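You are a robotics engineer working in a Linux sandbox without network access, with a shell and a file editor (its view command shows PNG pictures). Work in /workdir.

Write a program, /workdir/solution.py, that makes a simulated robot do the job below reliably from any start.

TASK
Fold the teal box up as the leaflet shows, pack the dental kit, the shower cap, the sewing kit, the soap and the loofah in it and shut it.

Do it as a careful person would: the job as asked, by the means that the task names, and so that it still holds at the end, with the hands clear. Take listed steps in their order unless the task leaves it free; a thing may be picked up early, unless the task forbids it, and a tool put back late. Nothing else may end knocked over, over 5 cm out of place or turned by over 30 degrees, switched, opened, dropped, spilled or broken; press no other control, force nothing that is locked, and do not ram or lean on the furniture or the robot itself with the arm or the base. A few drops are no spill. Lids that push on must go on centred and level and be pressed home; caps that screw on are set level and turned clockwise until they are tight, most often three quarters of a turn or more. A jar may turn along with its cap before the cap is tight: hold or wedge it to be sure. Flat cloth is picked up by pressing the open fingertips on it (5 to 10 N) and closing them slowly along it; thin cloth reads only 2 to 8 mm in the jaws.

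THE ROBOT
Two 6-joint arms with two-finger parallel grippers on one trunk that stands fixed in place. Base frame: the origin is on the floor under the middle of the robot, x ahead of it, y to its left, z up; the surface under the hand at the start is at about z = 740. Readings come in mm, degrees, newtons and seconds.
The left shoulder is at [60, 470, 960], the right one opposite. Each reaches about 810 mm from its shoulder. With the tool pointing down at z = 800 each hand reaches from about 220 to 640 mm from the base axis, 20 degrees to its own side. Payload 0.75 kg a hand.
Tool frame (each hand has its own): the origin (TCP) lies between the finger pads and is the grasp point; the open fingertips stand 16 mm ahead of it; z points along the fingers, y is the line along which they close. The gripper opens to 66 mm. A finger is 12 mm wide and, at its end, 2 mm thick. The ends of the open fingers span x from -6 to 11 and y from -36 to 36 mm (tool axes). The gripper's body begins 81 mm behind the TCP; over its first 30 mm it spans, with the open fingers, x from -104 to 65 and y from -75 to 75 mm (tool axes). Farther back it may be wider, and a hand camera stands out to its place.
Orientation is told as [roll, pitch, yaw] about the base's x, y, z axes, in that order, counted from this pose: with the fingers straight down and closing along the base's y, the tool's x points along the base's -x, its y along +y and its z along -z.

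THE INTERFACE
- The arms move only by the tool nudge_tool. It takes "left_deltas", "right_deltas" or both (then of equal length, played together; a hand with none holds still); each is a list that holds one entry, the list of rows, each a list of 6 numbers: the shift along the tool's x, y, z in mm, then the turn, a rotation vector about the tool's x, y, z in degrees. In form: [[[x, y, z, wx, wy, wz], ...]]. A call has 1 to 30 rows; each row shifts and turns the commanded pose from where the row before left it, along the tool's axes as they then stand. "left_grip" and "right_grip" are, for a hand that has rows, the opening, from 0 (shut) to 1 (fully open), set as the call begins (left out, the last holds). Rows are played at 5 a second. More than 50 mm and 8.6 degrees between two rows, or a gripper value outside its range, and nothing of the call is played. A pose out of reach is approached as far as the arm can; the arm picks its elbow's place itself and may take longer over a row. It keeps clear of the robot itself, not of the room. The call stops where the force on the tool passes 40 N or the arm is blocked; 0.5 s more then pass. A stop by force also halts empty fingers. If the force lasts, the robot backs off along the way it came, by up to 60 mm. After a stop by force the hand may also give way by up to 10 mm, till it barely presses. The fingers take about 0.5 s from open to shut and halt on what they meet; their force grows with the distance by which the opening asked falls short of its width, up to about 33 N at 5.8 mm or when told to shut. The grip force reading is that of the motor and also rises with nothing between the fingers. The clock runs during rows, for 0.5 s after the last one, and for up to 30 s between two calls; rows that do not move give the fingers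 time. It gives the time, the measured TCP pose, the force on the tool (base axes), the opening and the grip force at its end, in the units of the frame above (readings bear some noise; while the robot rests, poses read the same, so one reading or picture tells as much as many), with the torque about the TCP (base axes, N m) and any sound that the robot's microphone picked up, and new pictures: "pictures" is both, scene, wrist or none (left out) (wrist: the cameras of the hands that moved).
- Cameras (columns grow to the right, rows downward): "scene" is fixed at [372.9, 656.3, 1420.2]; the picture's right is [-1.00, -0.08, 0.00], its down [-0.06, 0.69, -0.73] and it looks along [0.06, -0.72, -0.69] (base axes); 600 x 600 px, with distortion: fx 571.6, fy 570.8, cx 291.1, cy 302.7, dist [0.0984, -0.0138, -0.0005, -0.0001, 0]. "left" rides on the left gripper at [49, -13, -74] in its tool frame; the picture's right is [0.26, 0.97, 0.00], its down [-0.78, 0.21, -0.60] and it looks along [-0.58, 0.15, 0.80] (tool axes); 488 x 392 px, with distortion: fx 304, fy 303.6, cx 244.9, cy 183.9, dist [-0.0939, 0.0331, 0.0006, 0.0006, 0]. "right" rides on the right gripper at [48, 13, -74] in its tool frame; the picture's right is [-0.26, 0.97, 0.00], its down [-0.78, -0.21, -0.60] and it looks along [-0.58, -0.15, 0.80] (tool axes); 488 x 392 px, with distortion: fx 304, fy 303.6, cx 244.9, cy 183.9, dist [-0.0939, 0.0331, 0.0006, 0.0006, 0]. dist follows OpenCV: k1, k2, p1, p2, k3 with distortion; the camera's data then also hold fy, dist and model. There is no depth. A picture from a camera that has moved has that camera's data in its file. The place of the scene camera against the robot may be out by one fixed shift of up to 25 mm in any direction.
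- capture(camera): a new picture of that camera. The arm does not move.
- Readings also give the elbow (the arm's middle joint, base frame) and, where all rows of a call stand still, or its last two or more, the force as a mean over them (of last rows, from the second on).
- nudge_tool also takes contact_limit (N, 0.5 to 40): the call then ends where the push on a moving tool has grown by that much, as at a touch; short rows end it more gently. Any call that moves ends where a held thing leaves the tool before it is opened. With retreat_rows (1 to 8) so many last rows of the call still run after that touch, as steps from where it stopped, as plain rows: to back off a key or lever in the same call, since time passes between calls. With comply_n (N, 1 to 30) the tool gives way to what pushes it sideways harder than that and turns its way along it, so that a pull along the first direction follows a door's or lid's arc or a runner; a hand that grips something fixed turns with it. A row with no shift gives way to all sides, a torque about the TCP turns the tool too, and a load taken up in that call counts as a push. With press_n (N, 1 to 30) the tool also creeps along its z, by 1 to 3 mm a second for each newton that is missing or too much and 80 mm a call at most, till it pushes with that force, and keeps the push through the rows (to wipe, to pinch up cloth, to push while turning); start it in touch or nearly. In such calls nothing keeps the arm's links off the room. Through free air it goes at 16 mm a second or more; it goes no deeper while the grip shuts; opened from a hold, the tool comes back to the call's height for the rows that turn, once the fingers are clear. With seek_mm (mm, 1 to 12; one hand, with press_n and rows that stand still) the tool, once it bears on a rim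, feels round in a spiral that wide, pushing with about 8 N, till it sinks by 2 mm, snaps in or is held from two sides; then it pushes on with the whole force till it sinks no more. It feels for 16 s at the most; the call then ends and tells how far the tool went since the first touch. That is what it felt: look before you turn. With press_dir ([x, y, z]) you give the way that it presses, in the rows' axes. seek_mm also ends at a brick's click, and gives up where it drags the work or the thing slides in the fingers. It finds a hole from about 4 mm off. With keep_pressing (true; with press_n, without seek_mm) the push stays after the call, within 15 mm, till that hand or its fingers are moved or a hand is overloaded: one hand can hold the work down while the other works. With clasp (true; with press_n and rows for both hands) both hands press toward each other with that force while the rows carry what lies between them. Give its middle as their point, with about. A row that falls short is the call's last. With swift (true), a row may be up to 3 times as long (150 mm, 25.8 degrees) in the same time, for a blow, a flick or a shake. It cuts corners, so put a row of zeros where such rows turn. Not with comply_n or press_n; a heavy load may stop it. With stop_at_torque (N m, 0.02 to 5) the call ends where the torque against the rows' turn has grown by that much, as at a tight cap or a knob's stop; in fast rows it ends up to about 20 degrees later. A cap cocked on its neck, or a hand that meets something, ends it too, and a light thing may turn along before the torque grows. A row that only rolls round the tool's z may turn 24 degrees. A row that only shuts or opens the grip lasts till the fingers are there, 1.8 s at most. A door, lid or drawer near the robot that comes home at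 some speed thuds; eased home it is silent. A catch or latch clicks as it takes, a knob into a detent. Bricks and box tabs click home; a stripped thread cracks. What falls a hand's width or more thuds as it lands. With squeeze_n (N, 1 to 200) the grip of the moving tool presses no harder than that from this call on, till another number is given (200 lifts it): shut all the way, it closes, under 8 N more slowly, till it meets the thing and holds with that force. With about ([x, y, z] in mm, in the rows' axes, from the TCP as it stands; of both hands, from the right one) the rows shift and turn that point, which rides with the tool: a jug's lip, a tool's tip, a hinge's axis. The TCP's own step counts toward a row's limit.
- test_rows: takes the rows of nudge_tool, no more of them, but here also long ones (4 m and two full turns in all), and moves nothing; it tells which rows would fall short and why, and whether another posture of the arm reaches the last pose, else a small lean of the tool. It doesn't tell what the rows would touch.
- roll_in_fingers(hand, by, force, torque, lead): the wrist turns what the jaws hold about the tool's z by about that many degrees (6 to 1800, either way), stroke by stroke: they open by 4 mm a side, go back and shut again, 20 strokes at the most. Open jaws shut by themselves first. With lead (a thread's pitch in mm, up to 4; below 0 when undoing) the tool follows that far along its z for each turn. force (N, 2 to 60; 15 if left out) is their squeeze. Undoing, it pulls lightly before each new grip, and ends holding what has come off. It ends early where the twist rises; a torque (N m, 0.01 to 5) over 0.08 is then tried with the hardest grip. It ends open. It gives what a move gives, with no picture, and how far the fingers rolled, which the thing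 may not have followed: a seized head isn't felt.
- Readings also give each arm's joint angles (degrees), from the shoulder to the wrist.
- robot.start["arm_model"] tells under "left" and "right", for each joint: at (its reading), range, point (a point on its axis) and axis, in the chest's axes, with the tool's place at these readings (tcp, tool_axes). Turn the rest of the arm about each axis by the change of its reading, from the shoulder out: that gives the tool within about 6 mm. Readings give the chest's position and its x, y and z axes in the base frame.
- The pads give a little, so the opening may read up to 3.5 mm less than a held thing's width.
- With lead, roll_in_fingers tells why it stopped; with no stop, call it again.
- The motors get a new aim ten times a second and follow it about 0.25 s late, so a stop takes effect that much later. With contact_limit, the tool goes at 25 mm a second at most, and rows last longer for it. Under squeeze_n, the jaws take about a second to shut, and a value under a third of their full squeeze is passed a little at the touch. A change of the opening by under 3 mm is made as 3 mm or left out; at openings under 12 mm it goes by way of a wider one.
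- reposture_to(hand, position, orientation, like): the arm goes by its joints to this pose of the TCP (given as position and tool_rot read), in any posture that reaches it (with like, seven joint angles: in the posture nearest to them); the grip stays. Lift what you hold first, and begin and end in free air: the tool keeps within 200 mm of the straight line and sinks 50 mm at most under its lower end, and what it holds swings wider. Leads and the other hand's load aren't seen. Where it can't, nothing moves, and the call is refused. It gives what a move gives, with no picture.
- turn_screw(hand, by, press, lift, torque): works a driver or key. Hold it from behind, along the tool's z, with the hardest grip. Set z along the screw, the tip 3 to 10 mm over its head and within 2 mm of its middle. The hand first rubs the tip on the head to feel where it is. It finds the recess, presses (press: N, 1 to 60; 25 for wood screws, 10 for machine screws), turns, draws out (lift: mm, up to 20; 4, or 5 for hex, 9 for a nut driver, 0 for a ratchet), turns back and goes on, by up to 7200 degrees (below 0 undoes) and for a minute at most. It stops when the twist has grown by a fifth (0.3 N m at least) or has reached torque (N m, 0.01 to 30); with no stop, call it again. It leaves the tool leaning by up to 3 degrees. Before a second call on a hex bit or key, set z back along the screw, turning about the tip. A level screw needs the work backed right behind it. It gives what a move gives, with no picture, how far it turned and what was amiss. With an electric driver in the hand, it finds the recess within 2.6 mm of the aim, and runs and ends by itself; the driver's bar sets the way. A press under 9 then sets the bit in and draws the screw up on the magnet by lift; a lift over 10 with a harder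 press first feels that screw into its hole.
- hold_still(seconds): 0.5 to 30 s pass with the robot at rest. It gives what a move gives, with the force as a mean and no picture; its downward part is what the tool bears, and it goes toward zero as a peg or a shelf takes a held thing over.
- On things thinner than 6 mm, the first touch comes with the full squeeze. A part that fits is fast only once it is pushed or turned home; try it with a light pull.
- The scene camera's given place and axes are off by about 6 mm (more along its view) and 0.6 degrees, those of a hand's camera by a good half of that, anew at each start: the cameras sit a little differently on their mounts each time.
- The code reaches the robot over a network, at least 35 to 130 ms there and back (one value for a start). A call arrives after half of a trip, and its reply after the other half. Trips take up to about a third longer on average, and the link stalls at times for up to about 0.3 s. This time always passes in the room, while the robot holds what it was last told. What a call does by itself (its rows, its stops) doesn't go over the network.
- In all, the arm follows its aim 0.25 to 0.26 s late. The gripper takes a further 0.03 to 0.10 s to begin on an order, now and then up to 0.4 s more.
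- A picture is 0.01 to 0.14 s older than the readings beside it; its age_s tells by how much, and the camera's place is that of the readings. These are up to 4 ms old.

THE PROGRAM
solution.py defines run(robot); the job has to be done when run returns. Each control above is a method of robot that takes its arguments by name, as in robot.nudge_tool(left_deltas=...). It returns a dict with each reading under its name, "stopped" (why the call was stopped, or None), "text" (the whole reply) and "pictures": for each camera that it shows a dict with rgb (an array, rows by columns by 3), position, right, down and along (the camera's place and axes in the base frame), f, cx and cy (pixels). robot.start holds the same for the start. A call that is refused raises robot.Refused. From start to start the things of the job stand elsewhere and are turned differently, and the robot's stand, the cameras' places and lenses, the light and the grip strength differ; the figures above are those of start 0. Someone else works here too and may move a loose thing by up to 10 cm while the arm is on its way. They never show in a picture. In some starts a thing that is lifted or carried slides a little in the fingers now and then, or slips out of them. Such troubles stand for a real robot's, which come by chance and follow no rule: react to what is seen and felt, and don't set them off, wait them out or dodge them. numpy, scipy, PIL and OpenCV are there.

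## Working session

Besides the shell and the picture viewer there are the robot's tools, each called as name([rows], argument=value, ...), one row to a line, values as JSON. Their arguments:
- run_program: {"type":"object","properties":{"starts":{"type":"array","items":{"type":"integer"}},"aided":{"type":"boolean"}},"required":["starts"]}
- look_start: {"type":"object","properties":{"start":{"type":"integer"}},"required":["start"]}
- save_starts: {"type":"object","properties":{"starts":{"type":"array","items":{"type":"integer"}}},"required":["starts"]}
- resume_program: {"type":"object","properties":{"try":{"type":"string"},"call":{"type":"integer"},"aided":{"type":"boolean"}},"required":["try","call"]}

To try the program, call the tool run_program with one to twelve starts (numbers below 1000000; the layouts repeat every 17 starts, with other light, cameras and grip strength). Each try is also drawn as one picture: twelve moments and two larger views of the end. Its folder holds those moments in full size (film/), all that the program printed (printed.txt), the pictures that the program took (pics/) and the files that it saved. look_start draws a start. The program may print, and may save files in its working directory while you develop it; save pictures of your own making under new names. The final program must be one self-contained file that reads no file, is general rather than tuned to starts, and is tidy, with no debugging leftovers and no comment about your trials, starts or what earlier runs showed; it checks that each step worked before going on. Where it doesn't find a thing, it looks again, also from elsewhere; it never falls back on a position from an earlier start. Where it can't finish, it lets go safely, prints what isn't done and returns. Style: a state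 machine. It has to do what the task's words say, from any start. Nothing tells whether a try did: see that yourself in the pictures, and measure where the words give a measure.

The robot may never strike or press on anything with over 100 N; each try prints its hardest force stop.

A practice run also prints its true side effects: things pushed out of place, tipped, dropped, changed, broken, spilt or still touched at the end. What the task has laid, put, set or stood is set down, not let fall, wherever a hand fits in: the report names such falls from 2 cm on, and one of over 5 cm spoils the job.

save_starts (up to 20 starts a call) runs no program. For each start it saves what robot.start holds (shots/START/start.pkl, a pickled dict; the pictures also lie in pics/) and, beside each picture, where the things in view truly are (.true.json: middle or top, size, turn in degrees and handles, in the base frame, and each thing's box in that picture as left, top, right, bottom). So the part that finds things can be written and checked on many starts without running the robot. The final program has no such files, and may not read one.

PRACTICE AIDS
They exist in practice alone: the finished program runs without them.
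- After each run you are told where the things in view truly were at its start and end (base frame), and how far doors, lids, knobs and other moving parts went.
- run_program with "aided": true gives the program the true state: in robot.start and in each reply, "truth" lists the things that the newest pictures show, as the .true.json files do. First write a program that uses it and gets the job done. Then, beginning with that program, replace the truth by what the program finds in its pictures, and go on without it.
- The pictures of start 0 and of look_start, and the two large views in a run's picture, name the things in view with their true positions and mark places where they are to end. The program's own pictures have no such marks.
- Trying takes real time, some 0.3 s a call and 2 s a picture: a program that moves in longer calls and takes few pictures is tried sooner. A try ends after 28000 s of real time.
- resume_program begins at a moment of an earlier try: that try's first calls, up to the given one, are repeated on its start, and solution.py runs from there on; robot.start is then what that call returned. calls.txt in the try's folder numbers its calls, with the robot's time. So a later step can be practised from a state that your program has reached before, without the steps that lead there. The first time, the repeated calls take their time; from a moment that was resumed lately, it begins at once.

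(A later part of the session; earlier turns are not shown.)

```bash
cd /workdir && cat src/p8_job.py
```

```text
# ------------------------------------------------------------------ the job

CARD_SQUEEZE, ITEM_SQUEEZE = 200, 10
GRIPPED = {'pinched': 8, 'gripped': 14}
SWERVES = np.array(sorted(range(-80, 81, 5), key=abs))
TRIES = 8
SLIPPED = 'the box has slipped from under the fingers'
OWN_SPACE = 620


class Job:
    """A state machine: each state does one thing, checks it and returns the next state."""

    def __init__(self, robot):
        self.hands, self.sight = Hands(robot), Sight()
        self.room = self.box = self.board = self.board_home = self.board_waits = None
        self.items, self.done, self.tries = {}, set(), Counter()
        self.step = self.plan = None
        self.doubted, self.piling = BOX.state(), False
        self.state = self.survey

    def run(self):
        while self.state:
            try:
                self.state = self.state()
            except Failed as trouble:
                self.state = self.recover(trouble)

    def attempt(self, what, most=TRIES):
        self.tries[what] += 1
        if self.tries[what] > most:
            raise Hopeless(what + ' keeps failing')

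    # -------------------------------------------------------------- knowing what is where

    def item_blocks(self, but=None):
        return [block for name, item in self.items.items() if name != but for block in item.shape.blocks(item.state)]

    def blocks(self, but=None):
        """All that a travelling hand has to keep clear of."""
        return self.room.fixtures + BOARD.blocks(self.board) + BOX.blocks(self.box) + self.item_blocks(but)

    def refresh_room(self):
        loose = [block for item in self.items.values() if item.state[2] < TABLE + 1 for block in item.shape.blocks(item.state)]
        self.room.board = [(stand(self.board) @ shift(z=15), np.array([90., 120, 15]))] + loose

    def floor_at(self, point, name):
        """The height of what an item at this point lies on."""
        packed = [item for other, item in self.items.items() if other != name and other in self.done and item.state[2] < TABLE + 4]
        under = [state[2] + shape.thick for shape, state in [(BOARD, self.board), (BOX, self.box)] + packed if shape.bears(state, point)]
        return max(under, default=TABLE)

    def tour(self, target, blocks, been, distances=(330, 420), steep=False):
        """Pictures of a point from hand poses unlike those in been; steep ones look into the box."""
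        goals = {}
        for h in HANDS[::-1]:
            poses = self.hands.outlooks(h, target, distances)
            poses = poses[self.hands.room(h, poses, blocks, goals.get(OTHER[h])) > 35]
            if len(poses):
                q = ik(h, poses) * [1, 1, 1, 1, 1, .5]
                novelty = np.min([norm(q - p) for p in been[h]], 0) if been.setdefault(h, []) else 0
                slant = np.degrees(np.arccos(-(poses @ self.hands.mount[h])[:, 2, 2]))
                k = np.argmax(novelty - 2 * self.hands.effort(h, poses) - steep * slant)
                goals[h] = poses[k]
                been[h].append(q[k])
            else:
                goals[h] = self.hands.rest(h, blocks)
        self.hands.travel(goals, blocks, dict.fromkeys(goals, OPEN))
        return self.hands.capture(*goals)

    def bends(self, state):
        latched = state[BOX.index('front')] == 90 and (self.hands.clicks or 'tabs' in self.done)
        return bends(state, TRAY if latched else [])

    def check_box(self, views):
        """Whether these views agree that the box lies where it was seen last; one place is doubted only once."""
        state = self.sight.follow(BOX, views, self.box, 130, 30)[0]
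        here, there = self.sight.agreement(BOX, views, [self.box, state])
        if offset(state, self.box) < 20 or there < here + max(.15 * abs(here), 15) or offset(self.doubted, self.box) < 10:
            return True
        self.doubted = self.box
        return False

    def watch_box(self, views, rivals=()):
        """Follows the box into these views; rivals are other shapes that it may have taken."""
        def likeliest(*places):
            states = [np.r_[place[:4], form[4:]] for form in (self.box, *rivals) for place in places]
            return states[np.argmax(self.sight.agreement(BOX, views, states) + 15 * (np.arange(len(states)) < len(places)))]

        state = likeliest(self.box)
        for _ in range(1 + bool(rivals)):
            state = likeliest(self.sight.follow(BOX, views, state, 130, 30, self.bends(state))[0], state)
        self.place_box(self.sight.fit(BOX, views, state, BOX.modes(x=3, y=3, yaw=1) + self.bends(state), (12, 8, 5, 3, 3))[0])

    def place_box(self, state):
        """Notes a new state of the box; what is packed goes along."""
        for name, (shape, place) in self.items.items():
            if BOX.bears(self.box, place[:3]) and not BOARD.bears(self.board, place[:3]):
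                self.items[name] = Item(shape, carried(place, self.box, state))
        self.box = state

    def imagine(self, box, board):
        """The job as it would be with the box and the board in these states."""
        then = copy.copy(self)
        then.board = board
        then.items = {name: Item(shape, carried(state, self.board, board) if BOARD.bears(self.board, state[:3]) else state)
                      for name, (shape, state) in self.items.items()}
        then.place_box(box)
        return then

    def look_at_box(self, point=(0, 0, 0), rivals=()):
        """Looks at a point in the frame of the box with all cameras; gives the views."""
        lids = [BOX.blocks(np.r_[self.box[:4], form[4:]], set(BOX.names) - {'lid', 'flap'}) for form in rivals if form[BOX.index('lid')] > 5]
        views = self.tour(apply(stand(self.box), point), sum(lids, self.blocks()), {}) + self.hands.capture('scene')
        self.watch_box(views, rivals)
        return views

    def watch_item(self, name, views, radius):
        """Follows an item into these views; tells whether it was seen."""
        shape, state = self.items[name]
        yaw, period = state[3], 90 if np.ptp(shape.size[:2]) < 5 else 180
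        self.sight.screen = BOX.frames(self.box)
        for radius in (radius, 10):
            state, _, points = self.sight.follow(shape, views, state, radius, 90)
            state[2:4] = self.floor_at(state[:3], name), yaw + (state[3] - yaw + period / 2) % period - period / 2
        if points >= 14:
            self.items[name] = Item(shape, state)
        return points >= 14

    def look_at_board(self, expected):
        """Follows the board, which has gone where most of the items on it have gone."""
        views = self.tour(np.r_[expected, TABLE], self.blocks(), {}) + self.hands.capture('scene')
        guesses = []
        for name, (_, old) in list(self.items.items()):
            if BOARD.bears(self.board, old[:3]) and self.watch_item(name, views, 160):
                guesses.append(carried(self.board, old, self.items[name].state))
        guess = np.median(guesses, 0) if guesses else self.sight.follow(BOARD, views, np.r_[expected, self.board[2:]], 60, 20)[0]
        self.board = self.sight.fit(BOARD, views, guess, BOARD.modes(x=5, y=5, yaw=3), (12, 8, 5, 3))[0]
        for name in self.unpacked():
            self.watch_item(name, views, 10)
        self.refresh_room()

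    # -------------------------------------------------------------- states

    def survey(self):
        """Finds leaflet, blank, board and items, and calibrates arms and cameras on the blank's outline."""
        self.attempt('the survey', 3)
        hands, sight = self.hands, self.sight
        views = hands.capture(*HANDS, 'scene') if self.tries['the survey'] > 1 else hands.views
        leaflet = sight.find_leaflet(views, np.array([650, 50, TABLE, -90]), 560, 90)[0]
        box = sight.find(BOX, views, BOX.state(x=380, y=50), 330, 180, 22)[0]
        unknown = walls(np.eye(4), dict.fromkeys(range(-90, 91, 30), OWN_SPACE))
        blocks = leaflet_blocks(stand(leaflet), 40) + [(shift(z=TABLE), np.array([2000, 2000, 50]))] + unknown
        been = {}
        for y in (0, -200, 50, -330, -100):
            views = views + self.tour(apply(stand(box), (0, y, 0)), blocks, been, (260, 340, 420))
        views = [v for v in views if v.camera != 'scene'] + hands.capture('scene')
        box = sight.find(BOX, views, box, 130, 30, 14)[0]
        box, _, points = sight.fit(BOX, views, box, BOX.modes(x=30, y=30, yaw=5), (40, 30, 20, 14, 10, 7, 5, 3, 3), True)
        if points < 300:
            raise Failed('the blank is not clearly seen')
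        for h, arm in hands.arm.items():
            arm.offsets = sight.errors[h][6:]
            arm.aim, arm.last = arm.pose(), arm.q
        leaflet = sight.find_leaflet(views, leaflet, 45, 10)[0]
        kit = sight.find(ITEMS['dental kit'], views, BOARD.state(x=450, y=-50, z=TABLE + BOARD.thick), 500, 90, 14)[0]
        views += self.tour(kit[:3], blocks, been)
        self.box, self.board, self.items = box, BOARD.state(kit, z=TABLE), {name: Item(shape, kit) for name, shape in ITEMS.items()}
        for radius in (260, 10):
            unseen = [name for name in ITEMS if not self.watch_item(name, views, radius)]
            if unseen:
                raise Failed('not found: ' + ', '.join(unseen))
            x, y = np.mean([item.state[:2] for item in self.items.values()], 0)
            self.board = sight.follow(BOARD, views, BOARD.state(self.board, x=x, y=y), 60, 90)[0]
        self.board_home = self.board.copy()
        things = [shape.rim_points(shape.frames(state)) for shape, state in ((BOX, self.box), (BOARD, self.board))]
        desk = sight.find_desk(views, np.r_[(leaflet + box[:4])[:3] / 2, leaflet[3] + 90], things)
        self.room = Room(desk, leaflet, {h: arm.offsets for h, arm in hands.arm.items()})
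        self.refresh_room()
        return self.choose

    def choose(self):
        """Decides what comes next."""
        stages = [[name for name in stage if name not in self.done] for stage in STAGES]
        self.queue = [stage for stage in stages if stage] + [['shut']]
        if len(self.queue) > 1:
            return self.prepare
        if self.box[4]:
            return self.set_out
        if self.board_due():
            return self.put_board_back
        if self.unpacked():
            return self.pack
        if 'inspection' not in self.done:
            return self.inspect
        return self.finish if 'shut' in self.done else self.prepare

    def unpacked(self):
        return [name for name in ITEMS if name not in self.done]

    def board_due(self):
        """Whether the board has been moved for something that is done now."""
        return self.board_waits is not None and self.board_waits <= self.done

    def prepare(self):
        """Looks for a fold of the present stage that can be made where the box lies."""
        for name in self.queue[0]:
            self.step = Step(name, self.box)
            self.step.vary(self.tries['getting to ' + name] // 2, self.tries[SLIPPED])
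            self.plan = abs(self.step.before[4] - self.box[4]) < 15 and self.room.suits(self.step, stand(self.box))
            if self.plan:
                return self.fold
        return self.move_box

    def move_box(self):
        """Takes the box to a place where the next folds can be made."""
        self.attempt('moving the box for ' + self.queue[0][0], 7)
        steps, state = [], self.box
        for name in sum(self.queue, [])[:4]:
            steps.append(Step(name, state))
            state = steps[-1].after
        tilt = steps[0].before[4]
        later = list(itertools.takewhile(lambda step: bool(step.before[4]) == bool(tilt), steps[1:]))
        chart = Chart(self.room, BOX.state(self.box, tilt=max(tilt, self.box[4])))
        if self.bring_box(chart, self.room.ranked(self.room.workplaces(steps[0], chart), later, chart), tilt):
            return self.choose
        return self.make_room

    def set_out(self):
        """Lays the box down where items can be brought to it and, if it may be, where it can be shut."""
        def serving(goals):
            useless = []
            for k in goals:
                x, y, yaw = row = chart.rows[k]
                if len(useless) < 25 and not any(norm((row - other) * [1, 1, 2]) < 50 for other in useless):
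                    if self.imagine(BOX.state(self.box, x=x, y=y, yaw=yaw, tilt=0), board).next_item():
                        yield k
                    else:
                        useless.append(row)

        self.attempt('moving the box for packing', 9)
        chart, shut = Chart(self.room, self.box), Step('shut', self.box)
        board = self.board_home if self.board_due() else self.board
        if self.board_waits is not None:
            self.room.board += BOARD.blocks(self.board_home)
        fitting, values = (a[:4000] for a in self.room.roomy([shut.before], chart))
        for name, weight in zip(self.unpacked(), (120, 40, 40, 40, 40)):
            values = values + weight * self.imagine(self.box, board).ease(name, places_of(chart.rows[fitting]))
        rated = sorted(zip(values, fitting), reverse=True)
        goals = self.room.ranked(rated[:250], [shut], chart) + [k for _, k in rated[250:]]
        self.refresh_room()
        if self.bring_box(chart, serving(goals), 0) or self.box[4] and self.bring_box(chart, goals, 0):
            return self.choose
        if self.box[4]:
            raise Hopeless('no place for packing')
        self.piling = True
        return self.choose if self.next_item() else self.dislodge

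    def bring_box(self, chart, goals, tilt):
        """Takes the box to the first of the goals that it can be brought to; tells whether there was one."""
        for way in map(chart.way, itertools.islice(goals, 40)):
            if chart.walled:
                legs = self.room.legs(tipping(self.box, way[0][4])[:-1] + way + tipping(way[-1], tilt)[1:])
            else:
                spots = apply(stand(self.box), grid(range(-60, 61, 30), range(-60, 61, 30), [3]))
                leg = self.room.slide(spots, (np.array(way) - way[0])[:, :3], self.room.board, True)
                legs = leg and len(way) > 1 and [(*leg, way[-1])]
            for hand, path, state in legs or []:
                self.pinch_along(hand, path) if chart.walled else self.slide_along(hand, path, 14, 5)
                self.place_box(state)
                self.look_at_box((0, 130 * bool(state[4]), 0), [BOX.state(state, tilt=t) for t in (0, state[BOX.index('back')])])
            if legs:
                return True
        return False

    def make_room(self):
        """Pushes the board away from the box till the folds are made."""
        x, y = self.board[:2] - self.box[:2]
        self.board_waits = set(sum(self.queue[:-1] or self.queue, [])) | (self.board_waits or set())
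        if not self.shift_board((120, 100, 80, 60, 40), atand(y, x) + SWERVES):
            raise Hopeless('no place for the fold ' + self.queue[0][0])
        return self.choose

    def fetch_board(self):
< truncated lines 285-416 >
... all items are still in the box before it is shut."""
        views = self.tour(self.box[:3], self.blocks(), {}, steep=True) + self.hands.capture('scene')
        self.watch_box(views)
        astray = {name for name in ITEMS if self.watch_item(name, views, 120) and not in_box(self.items[name], self.box, 12)}
        self.done = self.done - astray if astray else self.done | {'inspection'}
        return self.choose

    def next_item(self):
        """The long item if it can be packed; else, of those that need no new grip, the one with the fewest slots to choose from."""
        ways = {}
        for name in self.unpacked():
            way = self.find_transfer(name)
            if way and is_long(ITEMS[name]):
                return name
            if way:
                ways[name] = (not way.direct, self.ease(name, stand(self.box)[None])[0])
        return min(ways, key=ways.get, default=None)

    def within_reach(self, name):
        """The rating of the best grip on an item."""
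        shape, state = self.items[name]
        return picks(self.room, shape, self.item_blocks(name), stand(state)).max()

    def ease(self, name, places):
        spots = self.stopovers(name)
        return slot_share(self.room, self.items[name], self.item_blocks(name), spots[spots[:, 2, 3] > TABLE + 7][::3],
                          BOX.state(unplaced(self.box), tilt=0), places)

    def find_transfer(self, name):
        item, others = self.items[name], self.item_blocks(name)
        goals = berths(item, self.box, others, any(is_long(ITEMS[other]) for other in self.unpacked() if other != name))
        if self.piling or not len(goals[0]):
            goals = map(np.concatenate, zip(goals, piles(item, self.box, others)))
        return transfer(self.room, item, BOX.blocks(self.box, ['base']) + others, *goals, self.stopovers(name))

    def pick(self, name, way):
        """Lifts an item; tells whether it was still where it had been seen."""
        hands, hand, arm = self.hands, way.hand, self.hands.arm[way.hand]
        shape, state = self.items[name]
        wide = min(OPEN, way.width + PICK_PLAY)
        self.approach({hand: shift(z=60) @ stand(state) @ way.grip}, {hand: wide}, (way.goal @ way.grip)[None])
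        if not self.watch_item(name, hands.capture(hand), 120) or norm((self.items[name].state - state)[[0, 1, 3]]) > 10:
            self.tries['doubting the ' + name] += 1
            if self.tries['doubting the ' + name] % 2:
                return False
            self.items[name] = Item(shape, state)
        pose = stand(self.items[name].state) @ way.grip
        hands.go(hand, shift(z=28) @ pose, mm=9)
        arm.trim()
        hands.go(hand, pose, mm=8)
        if arm.error()[2] > 6:
            raise Failed('a finger stands on the ' + name)
        hands.stay(hand, 6, grip=0, squeeze_n=ITEM_SQUEEZE)
        if not -13 < arm.width - way.width < 5:
            raise Failed('the ' + name + ' is not between the jaws')
        arm.opening = way.width
        points = apply(inv(way.grip), outline_points(shape)[::2])
        hands.cargo[hand] = np.c_[points, np.full(len(points), 10)]
        hands.go(hand, shift(z=45) @ pose, mm=12)
        return True

    def put(self, name, way):
        """Carries the held item to its goal or, failing that, back to where it was, and sets it down."""
        hands, hand = self.hands, way.hand
        shape, state = self.items[name]
        for goal in (way.goal, way.goal, stand(state)):
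            pose = goal @ way.grip
            with contextlib.suppress(Blocked):
                if any(hands.cross({hand: shift(z=70) @ pose}, self.blocks(name), {}, wanted) for wanted in LEEWAYS):
                    if goal is not way.goal or not way.direct or self.check_box(hands.capture(hand, 'scene')):
                        break
            if not hands.laden(hand):
                break
        else:
            raise Failed('no free way for the ' + name)
        if not hands.laden(hand):
            self.items[name] = Item(shape, np.r_[hands.arm[hand].pose()[:2, 3], TABLE, state[3:]])
            raise Failed('the ' + name + ' has slipped out')
        self.items[name] = Item(shape, np.r_[goal[:3, 3], atand(goal[1, 0], goal[0, 0]), 0])
        hands.go(hand, shift(z=28) @ pose, mm=9)
        hands.arm[hand].trim()
        hands.go(hand, shift(z=-1) @ pose, mm=6)
        hands.stay(hand, 3, grip=way.width + PUT_PLAY)
        hands.cargo[hand] = np.zeros((0, 4))
        hands.go(hand, shift(z=20) @ pose, shift(z=75) @ pose, mm=15)

    def seek(self, name):
        """Looks for an item where it was last, then from other places and ever farther round."""
        been = {}
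        for radius in (120, 200, 400, 600):
            last = self.items[name].state[:3]
            boxed = BOX.bears(self.box, last)
            views = self.tour(last if radius < 300 else (last + self.box[:3]) / 2, self.blocks(), been, steep=boxed) + self.hands.capture('scene')
            if boxed:
                self.watch_box(views)
            elif not self.check_box(views):
                self.look_at_box()
            if self.watch_item(name, views, radius):
                return self.refresh_room()
        raise Hopeless('the ' + name + ' is not to be seen')

    def stopovers(self, name):
        """Free places for an item on the table and on the board."""
        outline = outline_points(self.items[name].shape)
        table = places_of(grid(range(240, 600, 35), range(-400, 500, 35), range(0, 180, 30)))
        table = table[(gap((apply(table, outline), 0), self.blocks(name) + [DECK]) > 25) & (self.room.inside(apply(table, outline)).min(1) > 5)]
        board = places_of(grid(range(-60, 61, 20), range(-90, 91, 30), range(0, 180, 30)))
        board = stand(self.board) @ shift(z=BOARD.thick - TABLE) @ board[(abs(apply(board, outline)[..., :2]) < BOARD.size[:2] / 2 + 8).all((1, 2))]
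        return np.r_[table, board[gap((apply(board, outline), 0), self.item_blocks(name) + BOX.blocks(self.box)) > 12]]

    def finish(self):
        self.hands.travel({h: self.hands.rest(h, self.blocks()) for h in HANDS}, self.blocks())
        print('The box is folded, packed and shut.')

    def recover(self, trouble):
        """Gets the hands clear after a failure, and looks again."""
        print('Trouble:', trouble)
        self.tries['recovering'] += 1
        for hand in sorted(HANDS, key=lambda h: -self.hands.arm[h].pose()[2, 3]):
            self.withdraw(hand)
        if isinstance(trouble, Hopeless) or self.tries['recovering'] > 30:
            left = [name for name in sum(STAGES, []) + list(ITEMS) + ['shut'] if name not in self.done]
            print('Not done:', ', '.join(left + ['putting the board back'] * (self.board_waits is not None)))
            return None
        return self.review if self.room else self.survey

    def review(self):
        self.look_at_box()
        if self.board_waits is not None:
            self.look_at_board(self.board[:2])
        return self.choose

    # -------------------------------------------------------------- handiwork

    def approach(self, goals, grips, work):
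        """Takes hands to their goals; a hand without one gets out of the way of the other's work."""
        for hand, other in OTHER.items():
            if other not in goals:
                poses = np.r_[work, [goals[hand]]]
                if apart(arm_balls(hand, poses), arm_balls(other, self.hands.arm[other].aim)).min() < 90:
                    goals = {**goals, other: self.hands.rest(other, self.blocks())}
        self.hands.travel(goals, self.blocks(), {h: grips[h] for h in grips if h in goals})

    def hold_down(self, hand, pose, press, tolerance):
        """Sets the shut fingers down, anew if they land too far to the box's front or back, and presses."""
        hands, arm = self.hands, self.hands.arm[hand]
        hands.go(hand, shift(z=9) @ pose, mm=8)
        arm.trim()
        hands.go(hand, pose, mm=8)
        for _ in range(4):
            if abs(arm.error() @ stand(self.box)[:3, 1]) > tolerance:
                arm.bias[:2] -= .7 * arm.error()[:2]
                hands.go(hand, shift(z=24) @ pose, pose, mm=8)
        hands.stay(hand, 3, load=(0, 0, -press, *MID))

    def perform(self, hand, stroke, place, press):
        """Plays a stroke while the other hand presses and pushes back; gives the angle that it gauged."""
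        hands, other = self.hands, OTHER[hand]
        arm, frame, flip = hands.arm[hand], place @ stroke.frame, rot('z', stroke.flip)
        hold, goal, bias, reached = hands.arm[other].aim, arm.aim, arm.bias.copy(), None
        share, clicks = .45 if slippery(hold) else self.step.share, hands.clicks
        for m in stroke.moves:
            force, point = frame[:3, :3] @ m.force, apply(flip, m.point)
            goals = [frame @ M @ flip for M in m.poses] or [goal]
            goal = goals[-1]
            for _ in range(4):
                if press:
                    press = max(press - max(hands.arm[other].force - 29, 0), 4)
                try:
                    if press and not hands.arm[other].load[2]:
                        hands.go(other, hold, least=2, load=(0, 0, -press, *MID))
                    path = [arm.aim]
                    for M in goals:
                        path += line(path[-1], M, m.mm, 8 if m.mm > 20 else 4, m.rows)
                    paths, loads = {hand: path[1:]}, {hand: (*force, *point)}
                    if press:
                        paths[other], loads[other] = [hold] * len(paths[hand]), (*-share * force[:2], -press, *MID)
                    if goals:
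                        hands.move(paths, loads, {hand: m.grip}, squeeze_n=CARD_SQUEEZE if m.grip == 0 else None)
                    if m.duty != 'click' or hands.clicks > clicks:
                        break
                except Blocked as stop:
                    if 'left the tool' in str(stop) or other + ' hand' in str(stop):
                        goals, press = [goal], press and press - 4 * ('force' in str(stop))
                    elif m.force[2] < -8:
                        goals = []
                    else:
                        raise
            u, _, w = apply(inv(frame) @ arm.pose(), point)
            off = (apply(arm.pose(), point) - apply(goal, point)) @ frame[:3, :3]
            if m.duty == 'feel':
                if abs(off[2]) > 6:
                    raise Failed('the table is not where it should be')
                frame = frame @ shift(z=off[2])
            elif m.duty == 'aim':
                arm.trim()
                bias = arm.bias.copy()
            elif m.duty == 'edge' and off[0] < -4:
                raise Failed('the finger has missed the edge')
            elif m.duty in ('squeeze', 'sunk') and (off[0] > 12 or hands.arm[other].error()[2] < -8):
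                self.tries[SLIPPED] += 1
                raise Failed(SLIPPED)
            elif m.duty == 'squeeze':
                arm.trim()
            elif m.duty == 'sunk' and off[2] > 8:
                raise Failed('the flap stands on the wall')
            elif m.duty == 'stay low':
                arm.bias[2] -= np.clip(off[2] - .5, 0, 5)
            elif m.duty == 'rise':
                arm.bias = bias
            elif m.duty in GRIPPED and not .8 < arm.width < GRIPPED[m.duty]:
                raise Failed('the card is not between the jaws')
            elif m.duty == 'gauge':
                reached = atand(w - 1.5, u) % 360 + 2
            elif m.duty == 'release':
                self.let_go(other)
                press = 0
        return reached

    def let_go(self, hand):
        """Lifts a hand that presses on something."""
        arm = self.hands.arm[hand]
        if apply(arm.aim, MID)[2] < TABLE + WALL_TOP + 15:
            self.hands.stay(hand, 2, load=NO_LOAD)
            back = shift(z=-45 * (apply(arm.aim, MID)[2] > TABLE + WALL_TOP - 15))
            self.hands.go(hand, shift(z=8) @ arm.aim, shift(z=8) @ arm.aim @ back, shift(z=65) @ arm.aim @ back, mm=20, least=0)

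    def withdraw(self, hand):
        """Sets down what a hand holds, opens it a little and lifts it clear, whatever it was doing."""
        arm = self.hands.arm[hand]
        if self.hands.laden(hand):
            height = apply(arm.pose(), self.hands.cargo[hand][:, :3])[:, 2].min() - TABLE - 12
            with contextlib.suppress(Blocked):
                self.hands.go(hand, shift(z=-height) @ arm.pose(), mm=6, contact_limit=20)
        try:
            self.hands.go(hand, arm.pose(), least=3, load=NO_LOAD, grip=min(OPEN, arm.width + 14))
            self.hands.cargo[hand] = np.zeros((0, 4))
            rise = np.clip(TABLE + 130 - arm.aim[2, 3], 20, 110)
            ways = grid((0, -.4, .4), (0, -.4, .4), (1, .6))[:, None] * np.linspace(0, rise, 6)[1:, None]
            paths = shift(*np.moveaxis(ways, -1, 0)) @ arm.aim
            room = self.hands.room(hand, paths, [], self.hands.arm[OTHER[hand]].pose(), 0).min(1)
            self.hands.go(hand, paths[np.argmax(np.minimum(room, 4)), -1], mm=15)
            self.hands.settle(hand)
        except Blocked as stop:
            print('The', hand, 'hand is held up:', stop)

    def pinch_along(self, hand, path):
        """Pinches a wall of the box at the first pose, takes it along the others and lets go."""
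        hands = self.hands
        self.approach({hand: path[0] @ shift(z=-55)}, {hand: 36}, path)
        if not self.check_box(hands.capture(hand, 'scene')):
            raise Failed('the box has moved')
        hands.go(hand, path[0], mm=12)
        hands.stay(hand, 3, grip=0, squeeze_n=CARD_SQUEEZE)
        if not .8 < hands.arm[hand].width < 12:
            raise Failed('the wall is not between the jaws')
        hands.go(hand, *shift(z=2) @ path[1:], path[-1], mm=20, deg=5)
        hands.stay(hand, 2, grip=30)
        hands.go(hand, path[-1] @ shift(z=-60))

    def slide_along(self, hand, path, press, push):
        """Sets the shut fingers down at the first pose, and takes them along the others with these forces."""
        hands, arm = self.hands, self.hands.arm[hand]
        way = (path[-1] - path[0])[:3, 3] / norm((path[-1] - path[0])[:3, 3])
        self.approach({hand: shift(z=55) @ path[0]}, {hand: 0}, path)
        hands.go(hand, shift(z=30) @ path[0], mm=9)
        arm.trim()
        hands.go(hand, path[0], mm=7)
        hands.stay(hand, 3, load=(0, 0, -press, *MID))
        if arm.error()[2] > 5:
            raise Failed('the fingers stand on something')
        for _ in range(3):
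            ahead = path[np.argmin(norm(path[:-1, :3, 3] - arm.aim[:3, 3])) + 1:]
            with contextlib.suppress(Blocked):
                hands.go(hand, ahead[0], mm=6, load=(*push * way[:2], -press, *MID))
                hands.go(hand, *ahead, mm=10)
                break
        arm.bias = np.zeros(3)
        hands.go(hand, arm.pose(), least=3, load=(0, 0, -press, *MID))
        self.let_go(hand)


def run(robot):
    Job(robot).run()
```

```bash
cd /workdir && sed -n 283,420p src/p8_job.py
```

```text
    def fetch_board(self):
        """Pushes the board so that an item on it comes within reach."""
        name = self.unpacked()[0]
        self.board_waits = {name}
        if not self.shift_board((70, 95, 120, 45), range(0, 360, 15), lambda then: then.within_reach(name) > AMPLE - 4):
            raise Hopeless('the ' + name + ' is out of reach')
        return self.choose

    def put_board_back(self):
        """Pushes the board home: straight, by way of another place, or once the box is shut."""
        self.attempt('putting the board back')
        self.look_at_board(self.board[:2])
        if self.push_board(self.board_home, 15) < 35:
            self.board_waits = None
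        elif not self.shift_board((40, 70, 100), range(0, 360, 15)):
            self.board_waits = {'shut'}
        return self.choose

    def shift_board(self, distances, headings, helps=bool):
        """Pushes the board to the first place that helps and from which it can be pushed home; tells whether there was one."""
        def moved(distance, heading, turn=0):
            return self.imagine(self.box, self.board + [distance * cosd(heading), distance * sind(heading), 0, turn, 0])

        self.attempt('moving the board')
        self.look_at_board(self.board[:2])
        for doubt, distance, heading in itertools.product((1, .3), distances, headings):
            then = moved(distance, heading)
            if (self.room.inside(then.board[:3]) > 70 and self.push_toward(then.board, BOX.blocks(self.box), 20, [0]) and helps(then)
                    and all(moved(distance + 15 * doubt, heading, turn * doubt).push_toward(self.board_home, [], 0, SWERVES[:7]) for turn in (-10, 10))):
                awkward = [name for name in self.unpacked() if self.within_reach(name) < ENOUGH]
                self.push_board(then.board, 20)
                self.board_waits |= {name for name in awkward if self.within_reach(name) > ENOUGH + 3}
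                return True
        return False

    def push_toward(self, goal, blocks, clearance, swerves):
        """The straightest push that takes the board toward a state and keeps it clear of the blocks, if there is any."""
        x, y = goal[:2] - self.board[:2]
        rim = BOARD.rim_points(BOARD.frames(self.board))
        for swerve in swerves:
            heading, distance = atand(y, x) + swerve, np.hypot(x, y) * cosd(swerve)
            if gap((rim + [distance * cosd(heading), distance * sind(heading), 0], 0), self.room.fixtures + blocks) > clearance:
                push = self.room.shove(BOARD, self.board, heading, distance, goal[3] - self.board[3], self.item_blocks() + blocks)
                if push:
                    return push

    def push_board(self, goal, tolerance):
        """Pushes the board as near to a state as it can be brought; gives the distance that is left."""
        for _ in range(4):
            push = norm(goal[:2] - self.board[:2]) > tolerance and self.push_toward(goal, BOX.blocks(self.box), -1, SWERVES[:19])
            if not push:
                break
            self.slide_along(*push, 3, 3)
            self.look_at_board(goal[:2])
        return norm(goal[:2] - self.board[:2])

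    def fold(self):
        """Makes the planned fold, with the other hand holding the box down."""
        step, plan, hands = self.step, self.plan, self.hands
        self.attempt('getting to ' + step.name, 3 * TRIES)
        worker, holder = plan.hand, OTHER[plan.hand]
        goals = {worker: stand(self.box) @ poses_of(plan.stroke)[0]}
        if step.press:
            goals[holder] = stand(self.box) @ shift(z=30) @ plan.hold
        self.approach(goals, {worker: plan.stroke.moves[0].grip, holder: 0}, stand(self.box) @ poses_of(plan.stroke))
        if not self.check_box(hands.capture(*goals, 'scene')):
            return self.review
        self.attempt('the fold ' + step.name)
        if step.press:
            self.hold_down(holder, stand(self.box) @ plan.hold, step.press, step.tolerance)
        close = self.sight.fit(BOX, hands.capture(worker), self.box, BOX.modes(x=2, y=2, yaw=.6) + self.bends(self.box), (10, 6, 4, 3))[0]
        place, after = stand(close if offset(close, self.box) < 5 else self.box), step.after
        try:
            reached = self.perform(worker, plan.stroke, place, step.press)
            if reached:
                after = BOX.state(after, **{step.name: at_rest(reached)})
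        except Failed as trouble:
            print(step.name + ':', trouble)
            self.withdraw(worker)
            after = step.before
        if step.press:
            self.let_go(holder)
        self.box = np.r_[self.box[:4], after[4:]]
        self.look_at_box(plan.stroke.frame[:3, 3], [step.after, step.before] + step.failures)
        if step.achieved(self.box, self.tries['the fold ' + step.name] > 2) and (step.name != 'tabs' or hands.clicks or self.tries['the fold tabs'] > 2):
            self.done.add(step.name)
            if step.name == 'tabs':
                self.box = BOX.state(self.box, **dict.fromkeys(TRAY, 90))
        elif step.name == 'tabs':
            self.done.discard('inner')
        return self.choose

    def pack(self):
        """Takes an item to the box, or to a place from which that can be done."""
        name = self.next_item()
        if not name:
            inside = {name for name in self.unpacked() if in_box(self.items[name], self.box, 12)}
            if inside:
                self.done |= inside
                return self.choose
            return self.set_out if max(map(self.within_reach, self.unpacked())) > -np.inf else self.dislodge
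        self.attempt('packing the ' + name, 10)
        self.seek(name)
        way = self.find_transfer(name)
        if way and self.pick(name, way):
            self.put(name, way)
            self.seek(name)
            if in_box(self.items[name], self.box, 4):
                self.done.add(name)
        return self.choose

    def dislodge(self):
        """Pushes an item so that it, or one beside it, can be taken more easily."""
        self.attempt('pushing an item')
        rating = max(map(self.within_reach, self.unpacked()))
        for distance, name, swerve, side in itertools.product((35, 60, 85), self.unpacked(), (0, -20, 20), range(0, 360, 90)):
            shape, state = self.items[name]
            heading, blocks = state[3] + side + swerve, self.blocks(name)
            way = state + np.linspace(5, distance, 6)[:, None] * [cosd(heading), sind(heading), 0, 0, 0]
            swept = np.concatenate([apply(stand(s), outline_points(shape)) for s in way])
            then = copy.copy(self)
            then.items = {**self.items, name: Item(shape, way[-1])}
            push = (self.floor_at(way[-1, :3], name) == state[2] and self.room.inside(swept).min() > 10 and gap((swept, 0), blocks) > 0
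                    and self.room.shove(shape, state, heading, distance, 0, blocks, 8))
            if push and max(map(then.within_reach, self.unpacked())) > rating + 3:
                self.slide_along(*push, 0, 0)
                self.items = then.items
                self.seek(name)
                return self.choose
        return self.fetch_board if self.board_waits is None else self.put_board_back

    def inspect(self):
        """Looks whether all items are still in the box before it is shut."""
        views = self.tour(self.box[:3], self.blocks(), {}, steep=True) + self.hands.capture('scene')
        self.watch_box(views)
        astray = {name for name in ITEMS if self.watch_item(name, views, 120) and not in_box(self.items[name], self.box, 12)}
        self.done = self.done - astray if astray else self.done | {'inspection'}
```

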